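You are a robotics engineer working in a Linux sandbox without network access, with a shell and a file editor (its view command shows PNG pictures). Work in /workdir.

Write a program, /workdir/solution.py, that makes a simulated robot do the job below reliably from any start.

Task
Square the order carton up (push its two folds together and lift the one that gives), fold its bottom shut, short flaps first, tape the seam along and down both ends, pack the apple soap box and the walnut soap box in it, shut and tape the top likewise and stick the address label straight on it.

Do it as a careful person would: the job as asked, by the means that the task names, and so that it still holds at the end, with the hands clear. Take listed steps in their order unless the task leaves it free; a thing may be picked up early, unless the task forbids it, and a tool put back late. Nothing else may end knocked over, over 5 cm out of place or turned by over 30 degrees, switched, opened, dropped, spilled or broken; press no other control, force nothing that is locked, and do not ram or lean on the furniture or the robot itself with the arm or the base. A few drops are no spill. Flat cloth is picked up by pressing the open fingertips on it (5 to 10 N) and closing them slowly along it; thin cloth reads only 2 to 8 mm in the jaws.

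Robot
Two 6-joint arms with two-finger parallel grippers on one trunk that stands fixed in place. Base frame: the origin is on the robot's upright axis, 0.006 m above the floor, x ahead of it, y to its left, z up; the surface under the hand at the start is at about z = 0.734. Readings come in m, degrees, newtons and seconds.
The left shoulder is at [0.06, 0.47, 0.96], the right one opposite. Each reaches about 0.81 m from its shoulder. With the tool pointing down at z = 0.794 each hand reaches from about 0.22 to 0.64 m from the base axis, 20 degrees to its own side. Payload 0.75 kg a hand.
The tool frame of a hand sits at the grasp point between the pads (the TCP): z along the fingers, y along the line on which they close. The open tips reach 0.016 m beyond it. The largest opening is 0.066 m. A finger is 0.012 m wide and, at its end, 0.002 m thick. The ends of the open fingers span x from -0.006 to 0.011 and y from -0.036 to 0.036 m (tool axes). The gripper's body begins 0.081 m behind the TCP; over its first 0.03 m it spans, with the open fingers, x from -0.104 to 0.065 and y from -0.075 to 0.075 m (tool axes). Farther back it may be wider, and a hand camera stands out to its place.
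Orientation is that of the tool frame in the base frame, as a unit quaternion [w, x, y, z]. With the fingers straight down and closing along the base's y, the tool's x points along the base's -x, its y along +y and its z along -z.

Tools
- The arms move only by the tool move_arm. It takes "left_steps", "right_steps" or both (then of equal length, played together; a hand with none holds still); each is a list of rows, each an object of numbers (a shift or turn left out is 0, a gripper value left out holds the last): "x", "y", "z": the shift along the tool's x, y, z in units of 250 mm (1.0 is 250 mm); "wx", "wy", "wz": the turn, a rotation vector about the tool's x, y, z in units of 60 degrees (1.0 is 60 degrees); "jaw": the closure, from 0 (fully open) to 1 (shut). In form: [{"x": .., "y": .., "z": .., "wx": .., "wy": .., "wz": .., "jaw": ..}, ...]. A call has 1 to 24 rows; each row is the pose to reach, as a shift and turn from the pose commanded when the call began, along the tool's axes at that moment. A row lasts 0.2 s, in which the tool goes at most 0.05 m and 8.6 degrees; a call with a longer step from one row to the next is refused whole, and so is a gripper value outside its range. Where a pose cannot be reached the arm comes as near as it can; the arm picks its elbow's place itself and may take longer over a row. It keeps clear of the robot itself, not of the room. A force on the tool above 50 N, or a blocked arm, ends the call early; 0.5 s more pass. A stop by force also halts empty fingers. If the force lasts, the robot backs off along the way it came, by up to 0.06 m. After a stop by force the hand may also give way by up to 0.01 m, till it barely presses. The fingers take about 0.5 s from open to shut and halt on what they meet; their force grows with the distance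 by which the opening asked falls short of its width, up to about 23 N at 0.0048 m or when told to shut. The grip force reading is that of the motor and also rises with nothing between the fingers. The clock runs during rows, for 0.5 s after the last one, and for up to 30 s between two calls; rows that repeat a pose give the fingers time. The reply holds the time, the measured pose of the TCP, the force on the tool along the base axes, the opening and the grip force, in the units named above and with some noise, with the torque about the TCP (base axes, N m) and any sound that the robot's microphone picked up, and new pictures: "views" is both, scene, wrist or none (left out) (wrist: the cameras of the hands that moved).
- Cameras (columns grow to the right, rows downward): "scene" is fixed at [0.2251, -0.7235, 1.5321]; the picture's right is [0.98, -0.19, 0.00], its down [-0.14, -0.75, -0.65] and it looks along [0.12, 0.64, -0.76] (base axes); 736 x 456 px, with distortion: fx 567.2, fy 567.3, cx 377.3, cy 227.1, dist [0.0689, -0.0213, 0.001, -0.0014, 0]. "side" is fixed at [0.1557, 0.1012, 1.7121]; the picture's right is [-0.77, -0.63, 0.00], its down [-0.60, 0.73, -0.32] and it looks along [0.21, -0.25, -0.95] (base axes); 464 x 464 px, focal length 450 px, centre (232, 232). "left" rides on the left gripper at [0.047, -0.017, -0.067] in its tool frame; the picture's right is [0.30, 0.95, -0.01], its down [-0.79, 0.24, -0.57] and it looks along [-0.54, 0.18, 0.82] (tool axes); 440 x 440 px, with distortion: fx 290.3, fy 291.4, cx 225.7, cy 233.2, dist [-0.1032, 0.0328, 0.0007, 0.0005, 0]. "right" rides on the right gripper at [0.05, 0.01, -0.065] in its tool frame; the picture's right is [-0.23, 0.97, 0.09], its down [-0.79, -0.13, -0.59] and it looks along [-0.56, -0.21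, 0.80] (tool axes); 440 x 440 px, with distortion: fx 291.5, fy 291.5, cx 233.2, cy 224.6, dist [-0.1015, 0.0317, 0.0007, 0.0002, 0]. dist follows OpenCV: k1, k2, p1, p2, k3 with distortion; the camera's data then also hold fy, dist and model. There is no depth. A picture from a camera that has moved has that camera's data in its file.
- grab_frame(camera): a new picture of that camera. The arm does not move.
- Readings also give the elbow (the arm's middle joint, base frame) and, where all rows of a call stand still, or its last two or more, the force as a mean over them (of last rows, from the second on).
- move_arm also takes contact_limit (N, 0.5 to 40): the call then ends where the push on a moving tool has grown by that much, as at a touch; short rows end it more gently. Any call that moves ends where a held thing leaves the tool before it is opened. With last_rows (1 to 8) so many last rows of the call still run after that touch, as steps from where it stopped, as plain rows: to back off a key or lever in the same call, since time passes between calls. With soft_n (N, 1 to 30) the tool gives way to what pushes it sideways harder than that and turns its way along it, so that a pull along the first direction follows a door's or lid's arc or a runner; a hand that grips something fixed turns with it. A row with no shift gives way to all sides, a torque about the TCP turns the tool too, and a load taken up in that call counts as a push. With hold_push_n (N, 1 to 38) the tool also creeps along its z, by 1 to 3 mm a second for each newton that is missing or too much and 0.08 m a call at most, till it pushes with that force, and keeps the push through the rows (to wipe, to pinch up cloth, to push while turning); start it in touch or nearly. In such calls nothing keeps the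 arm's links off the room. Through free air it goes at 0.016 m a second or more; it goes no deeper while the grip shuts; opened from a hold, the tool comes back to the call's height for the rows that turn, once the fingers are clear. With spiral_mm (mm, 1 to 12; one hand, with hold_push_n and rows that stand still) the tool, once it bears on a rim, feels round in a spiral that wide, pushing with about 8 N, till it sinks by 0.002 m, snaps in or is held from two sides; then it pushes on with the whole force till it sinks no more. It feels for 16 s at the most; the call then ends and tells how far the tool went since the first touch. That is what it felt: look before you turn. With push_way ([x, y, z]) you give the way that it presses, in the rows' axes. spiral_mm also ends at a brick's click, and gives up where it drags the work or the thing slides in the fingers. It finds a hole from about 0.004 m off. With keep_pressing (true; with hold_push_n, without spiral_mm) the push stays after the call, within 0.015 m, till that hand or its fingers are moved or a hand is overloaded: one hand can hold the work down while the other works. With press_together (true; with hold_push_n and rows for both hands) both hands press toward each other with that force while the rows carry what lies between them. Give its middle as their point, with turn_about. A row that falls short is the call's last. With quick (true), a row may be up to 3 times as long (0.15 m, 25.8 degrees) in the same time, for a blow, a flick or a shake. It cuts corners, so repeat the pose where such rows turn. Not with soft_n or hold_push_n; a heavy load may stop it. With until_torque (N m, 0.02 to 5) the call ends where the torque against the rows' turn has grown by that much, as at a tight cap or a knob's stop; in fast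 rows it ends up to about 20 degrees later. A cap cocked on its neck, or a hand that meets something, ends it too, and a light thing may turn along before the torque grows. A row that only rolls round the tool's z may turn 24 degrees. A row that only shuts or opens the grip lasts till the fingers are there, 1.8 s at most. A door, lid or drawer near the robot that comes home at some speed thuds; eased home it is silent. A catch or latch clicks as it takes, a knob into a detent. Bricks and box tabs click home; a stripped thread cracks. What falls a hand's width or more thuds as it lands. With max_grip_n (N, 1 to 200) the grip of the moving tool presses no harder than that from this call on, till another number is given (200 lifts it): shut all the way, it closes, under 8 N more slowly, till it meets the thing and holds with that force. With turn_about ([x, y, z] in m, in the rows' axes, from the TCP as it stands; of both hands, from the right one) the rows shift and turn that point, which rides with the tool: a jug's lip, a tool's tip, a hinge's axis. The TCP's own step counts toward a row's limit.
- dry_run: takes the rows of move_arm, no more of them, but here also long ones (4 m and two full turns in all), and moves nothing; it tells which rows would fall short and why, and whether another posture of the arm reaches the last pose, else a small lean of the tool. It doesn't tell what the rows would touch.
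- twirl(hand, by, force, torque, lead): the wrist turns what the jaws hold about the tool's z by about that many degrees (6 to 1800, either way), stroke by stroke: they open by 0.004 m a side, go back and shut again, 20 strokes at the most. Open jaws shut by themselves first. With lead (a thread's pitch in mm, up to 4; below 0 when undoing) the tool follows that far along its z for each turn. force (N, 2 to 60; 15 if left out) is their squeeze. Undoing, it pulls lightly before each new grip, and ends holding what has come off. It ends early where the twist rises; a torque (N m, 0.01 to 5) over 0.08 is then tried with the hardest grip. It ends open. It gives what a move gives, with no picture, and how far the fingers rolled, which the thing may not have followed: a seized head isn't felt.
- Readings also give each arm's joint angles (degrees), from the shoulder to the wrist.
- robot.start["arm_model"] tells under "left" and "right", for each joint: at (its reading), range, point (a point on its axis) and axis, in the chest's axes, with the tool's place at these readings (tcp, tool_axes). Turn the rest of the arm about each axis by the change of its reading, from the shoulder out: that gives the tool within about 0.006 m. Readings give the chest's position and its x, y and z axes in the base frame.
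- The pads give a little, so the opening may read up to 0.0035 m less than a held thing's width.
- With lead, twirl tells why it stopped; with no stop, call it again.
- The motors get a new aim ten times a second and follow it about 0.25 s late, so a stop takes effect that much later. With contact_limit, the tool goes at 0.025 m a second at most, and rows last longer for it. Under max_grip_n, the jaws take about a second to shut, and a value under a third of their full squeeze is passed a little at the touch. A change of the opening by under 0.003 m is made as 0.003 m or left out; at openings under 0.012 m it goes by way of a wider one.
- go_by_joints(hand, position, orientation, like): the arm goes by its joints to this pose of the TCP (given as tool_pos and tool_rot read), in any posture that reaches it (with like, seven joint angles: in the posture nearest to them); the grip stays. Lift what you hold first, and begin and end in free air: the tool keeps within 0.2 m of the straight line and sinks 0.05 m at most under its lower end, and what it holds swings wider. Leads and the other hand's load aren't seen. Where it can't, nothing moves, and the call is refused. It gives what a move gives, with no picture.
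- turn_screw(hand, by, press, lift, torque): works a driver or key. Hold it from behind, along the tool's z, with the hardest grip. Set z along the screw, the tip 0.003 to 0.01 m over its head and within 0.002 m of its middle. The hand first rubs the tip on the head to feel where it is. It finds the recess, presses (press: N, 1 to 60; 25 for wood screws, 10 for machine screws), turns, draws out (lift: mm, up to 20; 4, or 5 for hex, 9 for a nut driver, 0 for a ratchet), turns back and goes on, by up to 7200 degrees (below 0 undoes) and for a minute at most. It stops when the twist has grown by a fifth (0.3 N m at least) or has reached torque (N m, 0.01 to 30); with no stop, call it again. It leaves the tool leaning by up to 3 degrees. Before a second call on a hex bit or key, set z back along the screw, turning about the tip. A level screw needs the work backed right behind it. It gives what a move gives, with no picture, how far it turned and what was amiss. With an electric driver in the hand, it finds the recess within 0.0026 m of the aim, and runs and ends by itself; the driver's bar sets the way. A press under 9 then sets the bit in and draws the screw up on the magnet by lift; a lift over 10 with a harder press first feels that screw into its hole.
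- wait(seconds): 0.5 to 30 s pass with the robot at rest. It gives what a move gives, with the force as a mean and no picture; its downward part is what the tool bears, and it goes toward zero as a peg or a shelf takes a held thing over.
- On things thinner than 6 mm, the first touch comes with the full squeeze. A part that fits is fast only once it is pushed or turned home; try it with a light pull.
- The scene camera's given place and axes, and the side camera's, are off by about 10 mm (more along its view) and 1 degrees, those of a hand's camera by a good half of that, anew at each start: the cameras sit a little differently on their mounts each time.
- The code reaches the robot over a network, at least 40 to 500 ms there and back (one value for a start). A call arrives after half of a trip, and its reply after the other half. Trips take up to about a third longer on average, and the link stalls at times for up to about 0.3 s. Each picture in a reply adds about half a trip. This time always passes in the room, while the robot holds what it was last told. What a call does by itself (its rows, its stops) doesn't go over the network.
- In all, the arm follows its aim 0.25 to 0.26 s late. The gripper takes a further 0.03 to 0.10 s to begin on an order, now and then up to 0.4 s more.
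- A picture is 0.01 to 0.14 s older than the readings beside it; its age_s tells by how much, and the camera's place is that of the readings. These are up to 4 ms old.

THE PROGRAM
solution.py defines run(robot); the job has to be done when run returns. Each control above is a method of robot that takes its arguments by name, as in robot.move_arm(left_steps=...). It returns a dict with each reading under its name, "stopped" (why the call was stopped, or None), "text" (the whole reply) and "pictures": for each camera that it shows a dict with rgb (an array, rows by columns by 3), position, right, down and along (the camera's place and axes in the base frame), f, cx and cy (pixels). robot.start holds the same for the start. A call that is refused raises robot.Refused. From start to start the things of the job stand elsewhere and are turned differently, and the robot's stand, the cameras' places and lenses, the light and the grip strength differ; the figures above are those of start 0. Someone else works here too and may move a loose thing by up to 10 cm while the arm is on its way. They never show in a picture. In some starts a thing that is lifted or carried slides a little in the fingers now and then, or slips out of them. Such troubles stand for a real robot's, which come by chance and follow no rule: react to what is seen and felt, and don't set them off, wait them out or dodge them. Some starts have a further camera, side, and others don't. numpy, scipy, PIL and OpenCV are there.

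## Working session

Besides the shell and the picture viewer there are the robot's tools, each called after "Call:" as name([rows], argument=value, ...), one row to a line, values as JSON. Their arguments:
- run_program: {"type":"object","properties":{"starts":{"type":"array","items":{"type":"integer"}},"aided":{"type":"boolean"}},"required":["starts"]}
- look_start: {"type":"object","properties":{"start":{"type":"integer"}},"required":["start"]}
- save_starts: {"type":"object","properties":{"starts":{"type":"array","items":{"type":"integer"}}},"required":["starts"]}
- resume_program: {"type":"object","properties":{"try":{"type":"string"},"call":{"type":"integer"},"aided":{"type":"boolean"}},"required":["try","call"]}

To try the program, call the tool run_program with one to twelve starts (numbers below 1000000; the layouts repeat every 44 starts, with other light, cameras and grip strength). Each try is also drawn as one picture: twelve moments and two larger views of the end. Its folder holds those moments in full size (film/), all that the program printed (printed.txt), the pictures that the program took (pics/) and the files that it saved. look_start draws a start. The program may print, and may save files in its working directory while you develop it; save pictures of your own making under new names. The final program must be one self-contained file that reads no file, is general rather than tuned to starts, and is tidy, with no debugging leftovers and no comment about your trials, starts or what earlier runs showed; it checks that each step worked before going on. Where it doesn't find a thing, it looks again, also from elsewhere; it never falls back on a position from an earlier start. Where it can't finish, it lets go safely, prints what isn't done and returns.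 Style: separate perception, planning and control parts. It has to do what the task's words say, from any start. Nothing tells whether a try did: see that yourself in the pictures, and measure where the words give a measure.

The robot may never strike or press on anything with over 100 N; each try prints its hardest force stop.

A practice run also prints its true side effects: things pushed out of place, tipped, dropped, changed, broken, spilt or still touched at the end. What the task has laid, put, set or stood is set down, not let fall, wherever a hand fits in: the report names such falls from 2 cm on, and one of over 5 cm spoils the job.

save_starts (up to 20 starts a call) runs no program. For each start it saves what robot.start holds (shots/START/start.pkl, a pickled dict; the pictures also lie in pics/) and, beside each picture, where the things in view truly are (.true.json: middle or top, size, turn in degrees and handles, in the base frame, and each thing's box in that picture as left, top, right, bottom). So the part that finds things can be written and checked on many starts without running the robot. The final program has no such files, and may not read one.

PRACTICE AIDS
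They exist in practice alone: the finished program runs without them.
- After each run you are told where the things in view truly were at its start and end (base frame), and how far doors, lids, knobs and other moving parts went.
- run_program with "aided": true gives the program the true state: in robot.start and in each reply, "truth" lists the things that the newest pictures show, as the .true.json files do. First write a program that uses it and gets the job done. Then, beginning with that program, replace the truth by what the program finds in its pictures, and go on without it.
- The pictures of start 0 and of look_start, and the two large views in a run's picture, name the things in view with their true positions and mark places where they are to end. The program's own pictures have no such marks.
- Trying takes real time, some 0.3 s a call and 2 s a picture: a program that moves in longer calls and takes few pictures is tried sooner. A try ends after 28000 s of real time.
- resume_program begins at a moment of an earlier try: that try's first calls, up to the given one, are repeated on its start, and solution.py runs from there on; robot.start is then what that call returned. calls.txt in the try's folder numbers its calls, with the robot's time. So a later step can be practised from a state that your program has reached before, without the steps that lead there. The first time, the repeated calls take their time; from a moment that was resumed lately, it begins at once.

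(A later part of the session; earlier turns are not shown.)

```bash
cd /workdir && wc -l src/*.py && cat build.sh && cat /tmp/exp.py
```

```text
   178 src/10_geometry.py
   104 src/20_robot.py
   234 src/30_vision.py
   214 src/40_things.py
   283 src/50_perception.py
   264 src/60_planning.py
   130 src/65_skills.py
   273 src/66_skills2.py
   208 src/68_places.py
   197 src/70_control.py
   241 src/80_job.py
   379 src/85_steps.py
    21 src/90_run.py
  2726 total
#!/bin/bash
# build.sh final | build.sh [LAST step count] [RESUME ck path] [experiment file]
cd /workdir
if [ "$1" = final ]; then cat src/*.py | grep -v '#D$' > solution.py; else
cat src/*.py dev/harness.py dev/why.py > solution.py
echo "LAST = ${1:-99}; RESUME = '/workdir/${2}'" >> solution.py
[ -n "$3" ] && cat "$3" >> solution.py
[ -n "$2" ] && python -c "
import pickle,sys
exec(open('/workdir/solution.py').read())
for f in sorted(glob.glob(RESUME.replace('@','*'))): n,k,j=pickle.load(open(f,'rb')); print(f.split('/')[-2],'resume at call',n,'step',k,'clock',j.arms.reading['clock'])"
fi
python -m py_compile solution.py && wc -l solution.py
def experiment(job):
  self=job
  for raised in (-0.002,-0.0035):
    motion = self.reach("square the carton up", "carton", raised=[raised], **SQUARING)
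    self.arms.play(motion, 0); self.arms.true_up(HANDS, 0.0008)
    try:
      for i,key in enumerate([k for k in motion.keys if k.phase==1][:6]):
        m=copy.copy(motion); m.keys=[key]; self.arms.play(m)
        ST(); self.look("left","right"); TR(); D('  offset',[round(float(np.linalg.norm((self.arms.aim[h]-self.arms.read_pose(h))[:3,3])),3) for h in HANDS], np.degrees(Arm('right').backward(self.arms.aim['right'],self.arms.flipped('right'))-self.arms.joints('right')).round(1))
      break
    except Trouble as e:
      D(e); self.recover(); self.arms.stuck=()
```

```bash
cd /workdir && cat src/65_skills.py && cat src/68_places.py
```

```text
# ======================================================================================
# Planning: the motions of the job
# ======================================================================================

def tool_at(point, R, aside=0.0):
    """The tool's pose when the point lies at its fingertips, so far aside along its y."""
    return pose(point - R @ [0, aside, TIP], R)


def leaning(toward, degrees):
    """The direction of fingers that point down while the hand leans this way."""
    return -UP * cos(degrees) - toward * sin(degrees)


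def backed(T, distance):
    return T @ pose(-distance * UP)


def moving(thing, hand, side, lean, goal, height, tilt=0, turn=0, along=0.0):
    """The fingers take a soap box, or the tape gun's handle, across its width, so far along from the usual place.

    The hand leans toward its shoulder; it may also tilt across, and stand turned against the thing, which then gives way.
    Phases: down to it; over to the goal; up again.
    """
    ahead, across = (axis * np.sign(axis @ (Arm(hand).shoulder - thing.place)) for axis in thing.T[:3, :2].T)
    spot = apply(thing.T, thing.hold) + along * ahead
    grasp, twisted = tool_at(spot, axes(leaning(ahead, lean) - across * sin(tilt), side * across)), about(spot, UP, turn)
    there, pull = goal.T @ inverse(thing.T) @ grasp, thing.drag * unit(goal.place - thing.place + 1e-9)
    cost = goal.cost + 0.005 * abs(lean) + 0.05 * (abs(tilt) + abs(turn)) + 15 * abs(along) + 15 * height
    motion = Motion(hand, shifted(twisted @ grasp, 0.05 * UP), thing.gap, thing.solids(), cost=cost)
    motion.breadth = thing.breadth
    motion.to(twisted @ grasp, work=thing.solids().at(twisted), step=0.012).then().by(height * UP, gap=0, force=pull, step=0.012, carry=True)
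    motion.to(shifted(there, height * UP), step=0.008 if thing.drag else 0.02, carry=True).to(there, force=0, step=0.008, carry=True)
    return motion.then().by(0.05 * UP, gap=thing.gap)


MOVING_GUN = dict(make=moving, hand=["right"], side=(1, -1), lean=(0, 15, 30, -15), tilt=(0, -10), height=[0.002])
MOVING_SOAP_PLAINLY = dict(make=moving, hand=["left"], side=(1, -1), lean=(0, 20, 35), height=[0.008])
MOVING_SOAP = dict(MOVING_SOAP_PLAINLY, hand=HANDS, lean=(0, 20, 35, 50, -25), tilt=(0, 10, -10, -20), turn=(0, 15, -15), along=(0, 0.022, -0.022))


def dragging(soap, hand, lean, swing, roll, goal):
    """Shut fingertips press on a soap box and draw it along the table to the goal. Phases: down; draw; off."""
    spot = soap.place + soap.size[2] * UP
    toward = rotation(UP, swing) @ level(Arm(hand).shoulder - spot)
    touch = tool_at(spot, axes(leaning(toward, lean), roll * toward))
    motion = Motion(hand, shifted(touch, 0.04 * UP), 0, soap.solids(), cost=0.005 * abs(lean))
    motion.by(-0.03 * UP, step=0.012).then().to(touch, step=0.005).to(force=2 * unit(goal.place - soap.place) - 8 * UP, rows=4)
    return motion.by(goal.place - soap.place, step=0.008, carry=True).then().to(force=0, rows=5).by(0.05 * UP)


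DRAGGING = dict(make=dragging, hand=HANDS, lean=(-25, 0, 25, 48), swing=(0, 60, -60), roll=(1, -1))


def sliding(carton, styles, along, goal):
    """The outer pads take the carton between them by its sides, and bring it to the goal just clear of the table, on
    which a fingertip would jam.

    A hand's style is its lean outward, its tilt along the side and its roll. Phases: down beside it; over; off.
    """
    flat, spots = isinstance(carton, LyingCarton), dict(zip(HANDS, carton.sides() + along * carton.T[:3, 1]))
    leftward, above = seam_of(carton)[1], 0.05 if flat else 0.022 + (carton.solids().corners() - spots["left"])[..., 2].max()
    touch, outward, cost = [], np.outer([-Arm(hand).sign for hand in styles], leftward), goal.cost + 3 * abs(along)
    for (hand, (lean, tilt, roll)), out in zip(styles.items(), outward):
        R = rotation(out * cos(lean) - UP * sin(lean) if flat else out, Arm(hand).sign * tilt) @ axes(leaning(out, lean), roll * out)
        touch.append(tool_at(spots[hand] + 0.004 * abs(sin(tilt)) * UP, R, roll * OPEN / 2))
        cost += (0.06 if flat and hand == "right" else 0.01) * (lean - 16) + 0.015 * abs(tilt)
    move, squeeze = goal.T @ inverse(carton.T), 6 if flat else 8
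    motion = Motion(styles, shifted(touch, (0.009 if flat else 0.013) * outward + above * UP), OPEN, carton.solids(), cost=cost)
    motion.by((0.004 - above) * UP, step=0.01).then().by(-0.004 * UP, rows=2).to(shifted(touch, 0.008 * flat * leftward), rows=5)
    motion.to(force=-squeeze * outward, rows=4).by(0.012 * UP, step=0.003)
    outward = outward @ move[:3, :3].T
    motion.to(shifted(move @ touch, 0.012 * UP), force=-squeeze * outward, step=0.007, turn=2, carry=True).then()
    return motion.by(-0.009 * UP, step=0.003).to(force=0, rows=4).by(0.012 * outward + 0.003 * UP, rows=3).by(above * UP)


SLIDING = dict(make=sliding, along=[0], styles=list(product((22, 33), spread(30, 15), (1, -1))))
SLIDING_FLAT = dict(make=sliding, along=(0, -0.1, 0.1), styles=list(product((16, 30, 42), (0, -20, 20, 40), (1, -1))))


def squaring(carton, along, lean, swing, roll, raised=0.0):
    """The left fingertips stop the one fold while a pad of the right hand pushes the other toward it and lifts it.

    The pad pushes on the cut edge of the upper wall, where the flat carton gives. When the walls stand upright, the other
    finger bears on top, so that the table holds the carton and the left hand can make way, and draws them far over:
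    they spring back to about square. Phases: down beside the folds; push and lift a little; on to the end; ease off and go.
    """
    u, v = carton.T[:3, :2].T
    out, upright, widest = rotation(UP, swing) @ -u, 91, max(lean, 44 + 0.2 * swing)

    def key(corner, hard=1.0, clear=0.0, above=0.0, away=0 * UP, on_top=None):
        wider = np.interp(corner, (45, 85), (0, widest - lean))  # the left hand leans out, and moves in to gain room for it
        now = carton.moved((0.003 * wider - 0.005) * u).changed(corner=corner)
        stop = now.place + along * v - (LENGTH / 2 + 0.003) * u + (0.001 + above) * UP + away
        fold = now.place + along * v + (LENGTH / 2 + WIDTH * cos(corner) + clear) * u + (CARD + WIDTH * sin(corner) + above) * UP
        if on_top:
            tilt, gap = on_top
            right = tool_at(fold + CARD * UP - (0.025 + gap / 2) * u, axes(leaning(u, tilt), -u), gap / 2)
            push, lift = (np.interp(corner, (upright, 100, 110, 135), newtons) for newtons in ((2, 0.5, 0, -0.5), (-15, -13, -8, -6)))
        else:
            gap = np.interp(corner, (40, 80), (OPEN, 0.054))
            right = tool_at(fold + (0.0004 + raised) * UP, axes(leaning(u, 20), -u), -gap / 2)
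            push = np.interp(corner + 2 * carton.corner, (14, 24, 34, 64), (16, 8, 5, 3))
            lift = np.interp(corner, (20, 30, 60), (2, 1, -0.5))
        down, back = np.interp(corner, (10, 30, 50), (8, 4, 0)) * (not above), np.interp(corner, (40, 50), (0.6, 1)) * push
        return dict(T=[tool_at(stop, axes(leaning(out, lean + wider), roll * out)), right], gap=(0, gap), work=now.solids(),
                    force=[(hard * back * u - down * UP) * (not away.any()), hard * (lift * UP - push * u)])

    motion = Motion(HANDS, **key(carton.corner, 0, 0.015, 0.05), cost=10 * abs(along) + 0.03 * abs(lean - 39) + 0.015 * swing)
    motion.to(**key(carton.corner, 0, 0.015, away=0.004 * UP), step=0.01).then().to(**key(carton.corner, 0, 0.015), rows=3)
    motion.to(**key(carton.corner, 0.25), rows=6).to(**key(carton.corner), rows=7)
    for corner in (5, 10, 20, 30, 40):
        motion.to(**key(max(corner, carton.corner)), step=0.005)
    motion.then()
    for corner in np.linspace(max(50, carton.corner), upright, 4):
        motion.to(**key(corner), step=0.008, turn=3)
    motion.to(**key(upright, 0.6, on_top=(4, 0.054)), rows=5).to(**key(upright, on_top=(4, OPEN)), rows=3)
    for corner, away, step in ((96, 0.012 * (UP - u), 0.004), (99, 0.16 * UP - 0.09 * u, 0.03)):
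        motion.to(**key(corner, away=away, on_top=(0, OPEN)), step=step)
    for corner in np.linspace(108, 135, 4):
        motion.to(**key(corner, away=away, on_top=(0, OPEN)), step=0.007)
    motion.then()
    for part in np.linspace(0.8, 0, 5):
        motion.to(**key(78 + 54 * part, 0.1 + 0.7 * part, away=away, on_top=(0, OPEN)), step=0.012)
    return motion.by([0 * UP, 0.06 * UP], force=0)


SQUARING = dict(make=squaring, along=(0, -0.03, 0.03), lean=(37, 30, 45), swing=(0, 20), roll=(1, -1))


# ======================================================================================
# Planning: where things are to be
# ======================================================================================

LOOSE = ("gun", *Soap.tints)
WORK_AREA = Boxes.spanning((0.2, 0.54, -0.27, 0.15, 0, 0.19), (0.2, 0.48, -0.38, 0.23, 0, 0.04))


def room_from(thing, zones):
    return min(thing.solids().clearance(zone, 0.07).min() for zone in zones)


def squaring_places(planner, carton):
    """Places for the flat carton, the most promising first."""
    needs = Boxes.spanning((-0.2, -0.11, -0.08, 0.03, 0, 0.1), (0.26, 0.35, -0.04, 0.04, 0, 0.15), (-0.13, 0.26, -0.13, 0.13, 0, 0.15))
    goals = [carton.changed(x=x, y=y, yaw=yaw) for x, y, yaw in product(np.arange(0.3, 0.5, 0.02), np.arange(-0.26, 0.05, 0.02), (-87, -78))]
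    T, furniture = np.array([goal.T for goal in goals]), planner.furniture(["carton"])
    costs = sum(weight * (0.02 - needs[k:k + 1].at(T).clearance(furniture, 0.02)) for k, weight in enumerate((15, 40, 60)))
    costs += 25 * np.maximum(np.linalg.norm((T @ [-LENGTH / 2, 0, 0, 1])[:, :2] - Arm("left").shoulder[:2], axis=1) - 0.6, 0)
    costs += [3 * apart(goal, carton) + 200 * max(0.07 - planner.on_table(goal.walls()[:, :3, 3]), 0) for goal in goals]
    return [carton] + [goals[k] for k in np.argsort(costs)[:50]]


def can_stand_up(planner, carton, shift=0.0):
    """Can the carton be stood up when it lies squared, and so much farther to the left?"""
    lying = carton.moved(-shift * carton.T[:3, 0]).changed(corner=carton.corner if carton.corner > 60 else 85)
    goals = [Carton(lying.x, lying.y + far, lying.yaw + 180 + turn, lying.table) for far, turn in ((0, 0), (0.04, 5))]
    return bool(planner.best_on("carton", lying, goal=goals, **STANDING_UP))


def shoving_plan(planner, carton):
    """A motion that brings the lying carton to where it can be stood up, if there is one."""
    for far in sorted(np.arange(-0.07, 0.22, 0.02), key=abs):
        if all(can_stand_up(planner, carton, far + off) for off in (-0.01, 0.01)):
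            hand, spot = "right" if far > 0 else "left", (np.sign(far) * (LENGTH / 2 + 0.008), 0, 0.04)
            motion = planner.best_on("carton", carton, hand=[hand], spot=[spot], way=[-far * carton.T[:3, 0]], gap=[OPEN], **SHOVING)
            if motion:
                return motion
    return None


def nudging_plan(planner, feeder):
    """Where the feeder leaves no room for packing: a motion that pushes it back a little by its corner."""
    corner = (0.051, -0.041, 0.028)
    if room_from(Carton(0.32, -0.04, 95, feeder.table), [feeder.solids()]) < 0.008:
        way = 0.032 * level(feeder.place - apply(feeder.T, corner))
        return planner.best_on("feeder", feeder, hand=HANDS, spot=[corner], way=[way], gap=[0.022], **SHOVING)
    return None


def squaring_plan(planner, carton):
    """The motions that slide the flat carton to a good place, if need be, and square it up there. Where one slide
    doesn't do, it is just a slide or a shove toward such a place."""
    def slide(goal):
        return planner.best_on("carton", carton, goal=[goal], **SLIDING_FLAT)

    def afterward(goal):
        """The cost of standing the carton up, which squaring will have drawn some centimetres to the right."""
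        return next((cost for cost, shifts in ((0, (-0.06, -0.025)), (0.8, (-0.01, 0.01)), (1.5, (0.04, 0.06)), (3, (-0.07, -0.05)))
                     if all(can_stand_up(planner, goal, shift) for shift in shifts)), 6)

    plans, good, as_good_as_there = {}, [], 0.011 * bool(planner.best_on("carton", carton, **SQUARING))
    for goal in squaring_places(planner, carton):
        motions = [planner.best_on("carton", goal.moved(off * Y), **SQUARING) for off in (-0.004, 0.012)]
        if all(motions) and apart(goal, carton) > as_good_as_there:
            good.append(goal)
            motions.insert(0, slide(goal))
        if all(motions):
            plans[motions[-2].cost + motions[-1].cost + 1.6 * (goal in good) + afterward(goal.moved(0 * X, -3))] = motions
        if len(good) == 16 or min(plans, default=np.inf) < (6.4, 8, 8, 11)[min(len(good), 3)]:
            break
    if plans:
        return plans[min(plans)]
    for part, goal in product((0.5, 0.25), good[:4]):
        motion = slide(carton.moved(part * (goal.place - carton.place), part * (goal.yaw - carton.yaw)))
        if motion:
            return [motion]
    hand = "right" if carton.y < -0.15 else "left"
    spot = apply(inverse(carton.T), carton.sides()[HANDS.index(hand)]) * (1.04, 0, 0) + 0.004 * UP
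    shoves = planner.options("carton", carton, hand=[hand], spot=[spot], way=[0.07 * Arm(hand).sign * Y], gap=[OPEN], **SHOVING)
    return [planner.choose("get the carton to where it can be squared up", shoves, ("carton", *HANDS))]


def well_placed(planner, name, thing, zones, margin):
    """Is a loose thing clear of the zones and the work area, and can it be taken from there when it is needed?"""
    area = WORK_AREA.at(pose([thing.table * UP]))
    taking = dict(TAKING_GUN, lean=[42]) if name == "gun" else TAKING_SOAP
    return room_from(thing, (area, *zones)) > margin and bool(planner.keeping_clear(area[:1]).best_on(name, thing, margin, **taking))


def free_places(planner, name):
    """Places on the table for a loose thing, the nearest first."""
    thing, furniture = planner.things[name], planner.furniture([name])
    if name == "gun":
        places = [thing.moved(by, turn) for *by, turn in product(spread(0.12, 0.02), np.arange(-0.16, 0.03, 0.02), spread(30, 15))]
    else:
        places = [thing.changed(x=x, y=y, yaw=thing.yaw + turn)
                  for x, y, turn in product(np.arange(0.28, 0.58, 0.04), np.arange(0.07, 0.4, 0.04), spread(90, 45))]
    for place in sorted(places, key=partial(apart, thing)):
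        if room_from(place, [furniture]) > 0.025 and planner.on_table(apply(place.T, place.hold)) > 0.055:
            yield place.changed(cost=2 * apart(thing, place))


def close_to(thing):
    places = [thing.moved(by, turn) for *by, turn in product(spread(0.015, 0.015), spread(0.015, 0.015), spread(10, 10))]
    return [place.changed(cost=30 * apart(thing, place)) for place in places]


def moving_plan(planner, name, goals):
    """A motion that brings a loose thing to one of the goals, if there is one. The tape gun stays on the table."""
    thing, goals, skill = planner.things[name], list(goals), MOVING_GUN if name == "gun" else MOVING_SOAP
    for hand in skill["hand"]:
        grasps = planner.feasible(planner.options(name, thing, **dict(skill, hand=[hand], goal=[thing])), (name, *HANDS))
        for grasp in sorted(grasps, key=lambda grasp: grasp.cost)[:6]:
            choices = dict(only(grasp.choice), goal=goals, height=skill["height"] + [0.045, 0.09] * (name != "gun"))
            motion = planner.best_on(name, thing, make=moving, **choices)
            if motion:
                return motion
    return None


def tidying_plans(planner, zones):
    """Gives names of loose things that are not well placed, with motions, or None, that would help: first those that
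    bring them to a good place, then those that bring, push or drag them to where the left hand can get at them."""
    def in_the_open(soap):
        return planner.best_on(name, soap, 0.012, goal=[soap], **MOVING_SOAP_PLAINLY)

    def within_reach(soap):
        return planner.best_on(name, soap, 0.008, goal=[soap], **dict(MOVING_SOAP, hand=["left"]))

    astray = [name for name, thing in planner.things.items() if name in LOOSE and not well_placed(planner, name, thing, zones, 0.01)]
    soaps = {name: planner.things[name] for name in astray if name != "gun"}
    for margin, name in product((0.024, 0.014), sorted(astray, key=lambda name: -planner.things[name].y)):
        good = list(islice((place for place in free_places(planner, name) if well_placed(planner, name, place, zones, margin)), 48))
        yield name, moving_plan(planner, name, good[::1 + len(good) // 17])
    for name, soap in soaps.items():
        nearer = (place for place in free_places(planner, name) if (place.place - soap.place) @ heading(140) > 0.05)
        yield name, moving_plan(planner, name, islice(filter(in_the_open, nearer), 16))
    for handy, (skill, step), (name, soap) in product((in_the_open, within_reach), ((PUSHING, 90), (DRAGGING, 15)), soaps.items()):
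        goals = (soap.moved(far * heading(soap.yaw + way)) for far in (0.03, 0.06, 0.1, 0.15) for way in range(0, 360, step))
        motions = (planner.best_on(name, soap, goal=[goal], **skill) for goal in goals if planner.on_table(goal.place) > 0.04)
        if not handy(soap):
            yield name, next((motion for motion in motions if motion and handy(motion.choice["goal"])), None)


def flipped(carton):
    return Carton(carton.x, carton.y, carton.yaw, carton.table).changed(below=90.0, corner=180 - carton.corner)


def flipping_in_place(carton, **how):
    return handling(carton, goal=flipped(carton), **how)


class Station:
    """A place for the carton at which certain motions can be done. It lies round about x, y and the seam's azimuth."""

    def __init__(self, x, y, azimuth, *skills):
        self.usual, self.skills = np.array([x, y, azimuth]), skills

    def cost(self, planner, carton, skills=None):
        planner, total = planner.given(carton=carton), 0.0
        for skill in skills or self.skills:
            name = "feeder" if skill is TAKING_LABEL else "carton"
            motion = planner.best_on(name, planner.things[name], **skill)
            if not motion:
                return np.inf
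            total += motion.cost
        return total

    def find(self, planner, carton, after, way):
        """The best place to which the carton can be brought this way, or else one part of the way to it; after is its
        shape from then on."""
        offsets = np.array(list(product(spread(0.1, 0.025), spread(0.1, 0.025), spread(16, 8))))
        now, furniture = np.r_[carton.middle[:2, 3], azimuth(seam_of(carton)[1])], planner.furniture(["carton"])

        def goal(k, part=1.0):
            return after.changed(**dict(zip(("x", "y", "yaw"), now + part * (self.usual + offsets[k] - now))))

        @lru_cache(None)
        def roughly(k):
            there = goal(k)
            room, inside = there.solids().clearance(furniture, 0.05), planner.on_table(there.walls()[:, :3, 3])
            cost = np.linalg.norm(offsets[k] / (0.06, 0.04, 14)) + 30 * (0.05 - room) + 60 * max(0.025 - inside, 0)
            return np.inf if room < 0.012 or inside < -0.025 else cost

        @lru_cache(None)
        def closely(k):
            cost = roughly(k) + (roughly(k) < np.inf and 0.5 * self.cost(planner, goal(k)))
            os.environ.get("WHY") and D("  station", goal(k).place[:2], goal(k).yaw, cost, WHYST(self, planner, carton, goal(k), way))  #D
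            return cost

        for part in (1.0, 0.6, 0.3, 0.0):
            places = (k for k in sorted(range(len(offsets)), key=roughly) if closely(k) < np.inf)
            costs = ((closely(k) + 0.5 * self.cost(planner, carton, [dict(way, goal=[goal(k, part)])]), k) for k in places)
            found = list(islice((entry for entry in costs if entry[0] < np.inf), 3))
            if found:
                return goal(min(found)[1], part)
        raise Trouble("no place to work on the carton")


FOLDING_STATION = Station(0.39, -0.05, 112, FOLDING[SHORT])
TAPING_STATION = Station(0.42, -0.095, 138, dict(TAPING, held=[HeldGun(49)], first=[90], last=[28]), HOLDING_ASTRIDE, HOLDING_ASIDE)
SHUTTING_STATION = Station(*TAPING_STATION.usual, *TAPING_STATION.skills, *(FOLDING[flap,] for flap in LONG))
FLIPPING_STATION = Station(0.39, -0.055, 100, dict(LIFTING, make=flipping_in_place, turn=(180, -180)))
PACKING_STATION = Station(0.37, -0.02, 108, *(dict(PACKING, hand=["left"], slot=[slot]) for slot in (-1, 1)))
LABEL_STATION = Station(0.38, -0.13, 140, TAKING_LABEL, *(dict(LAYING_LABEL, grip=[label_grip(-50, roll)]) for roll in (1, -1)))
```

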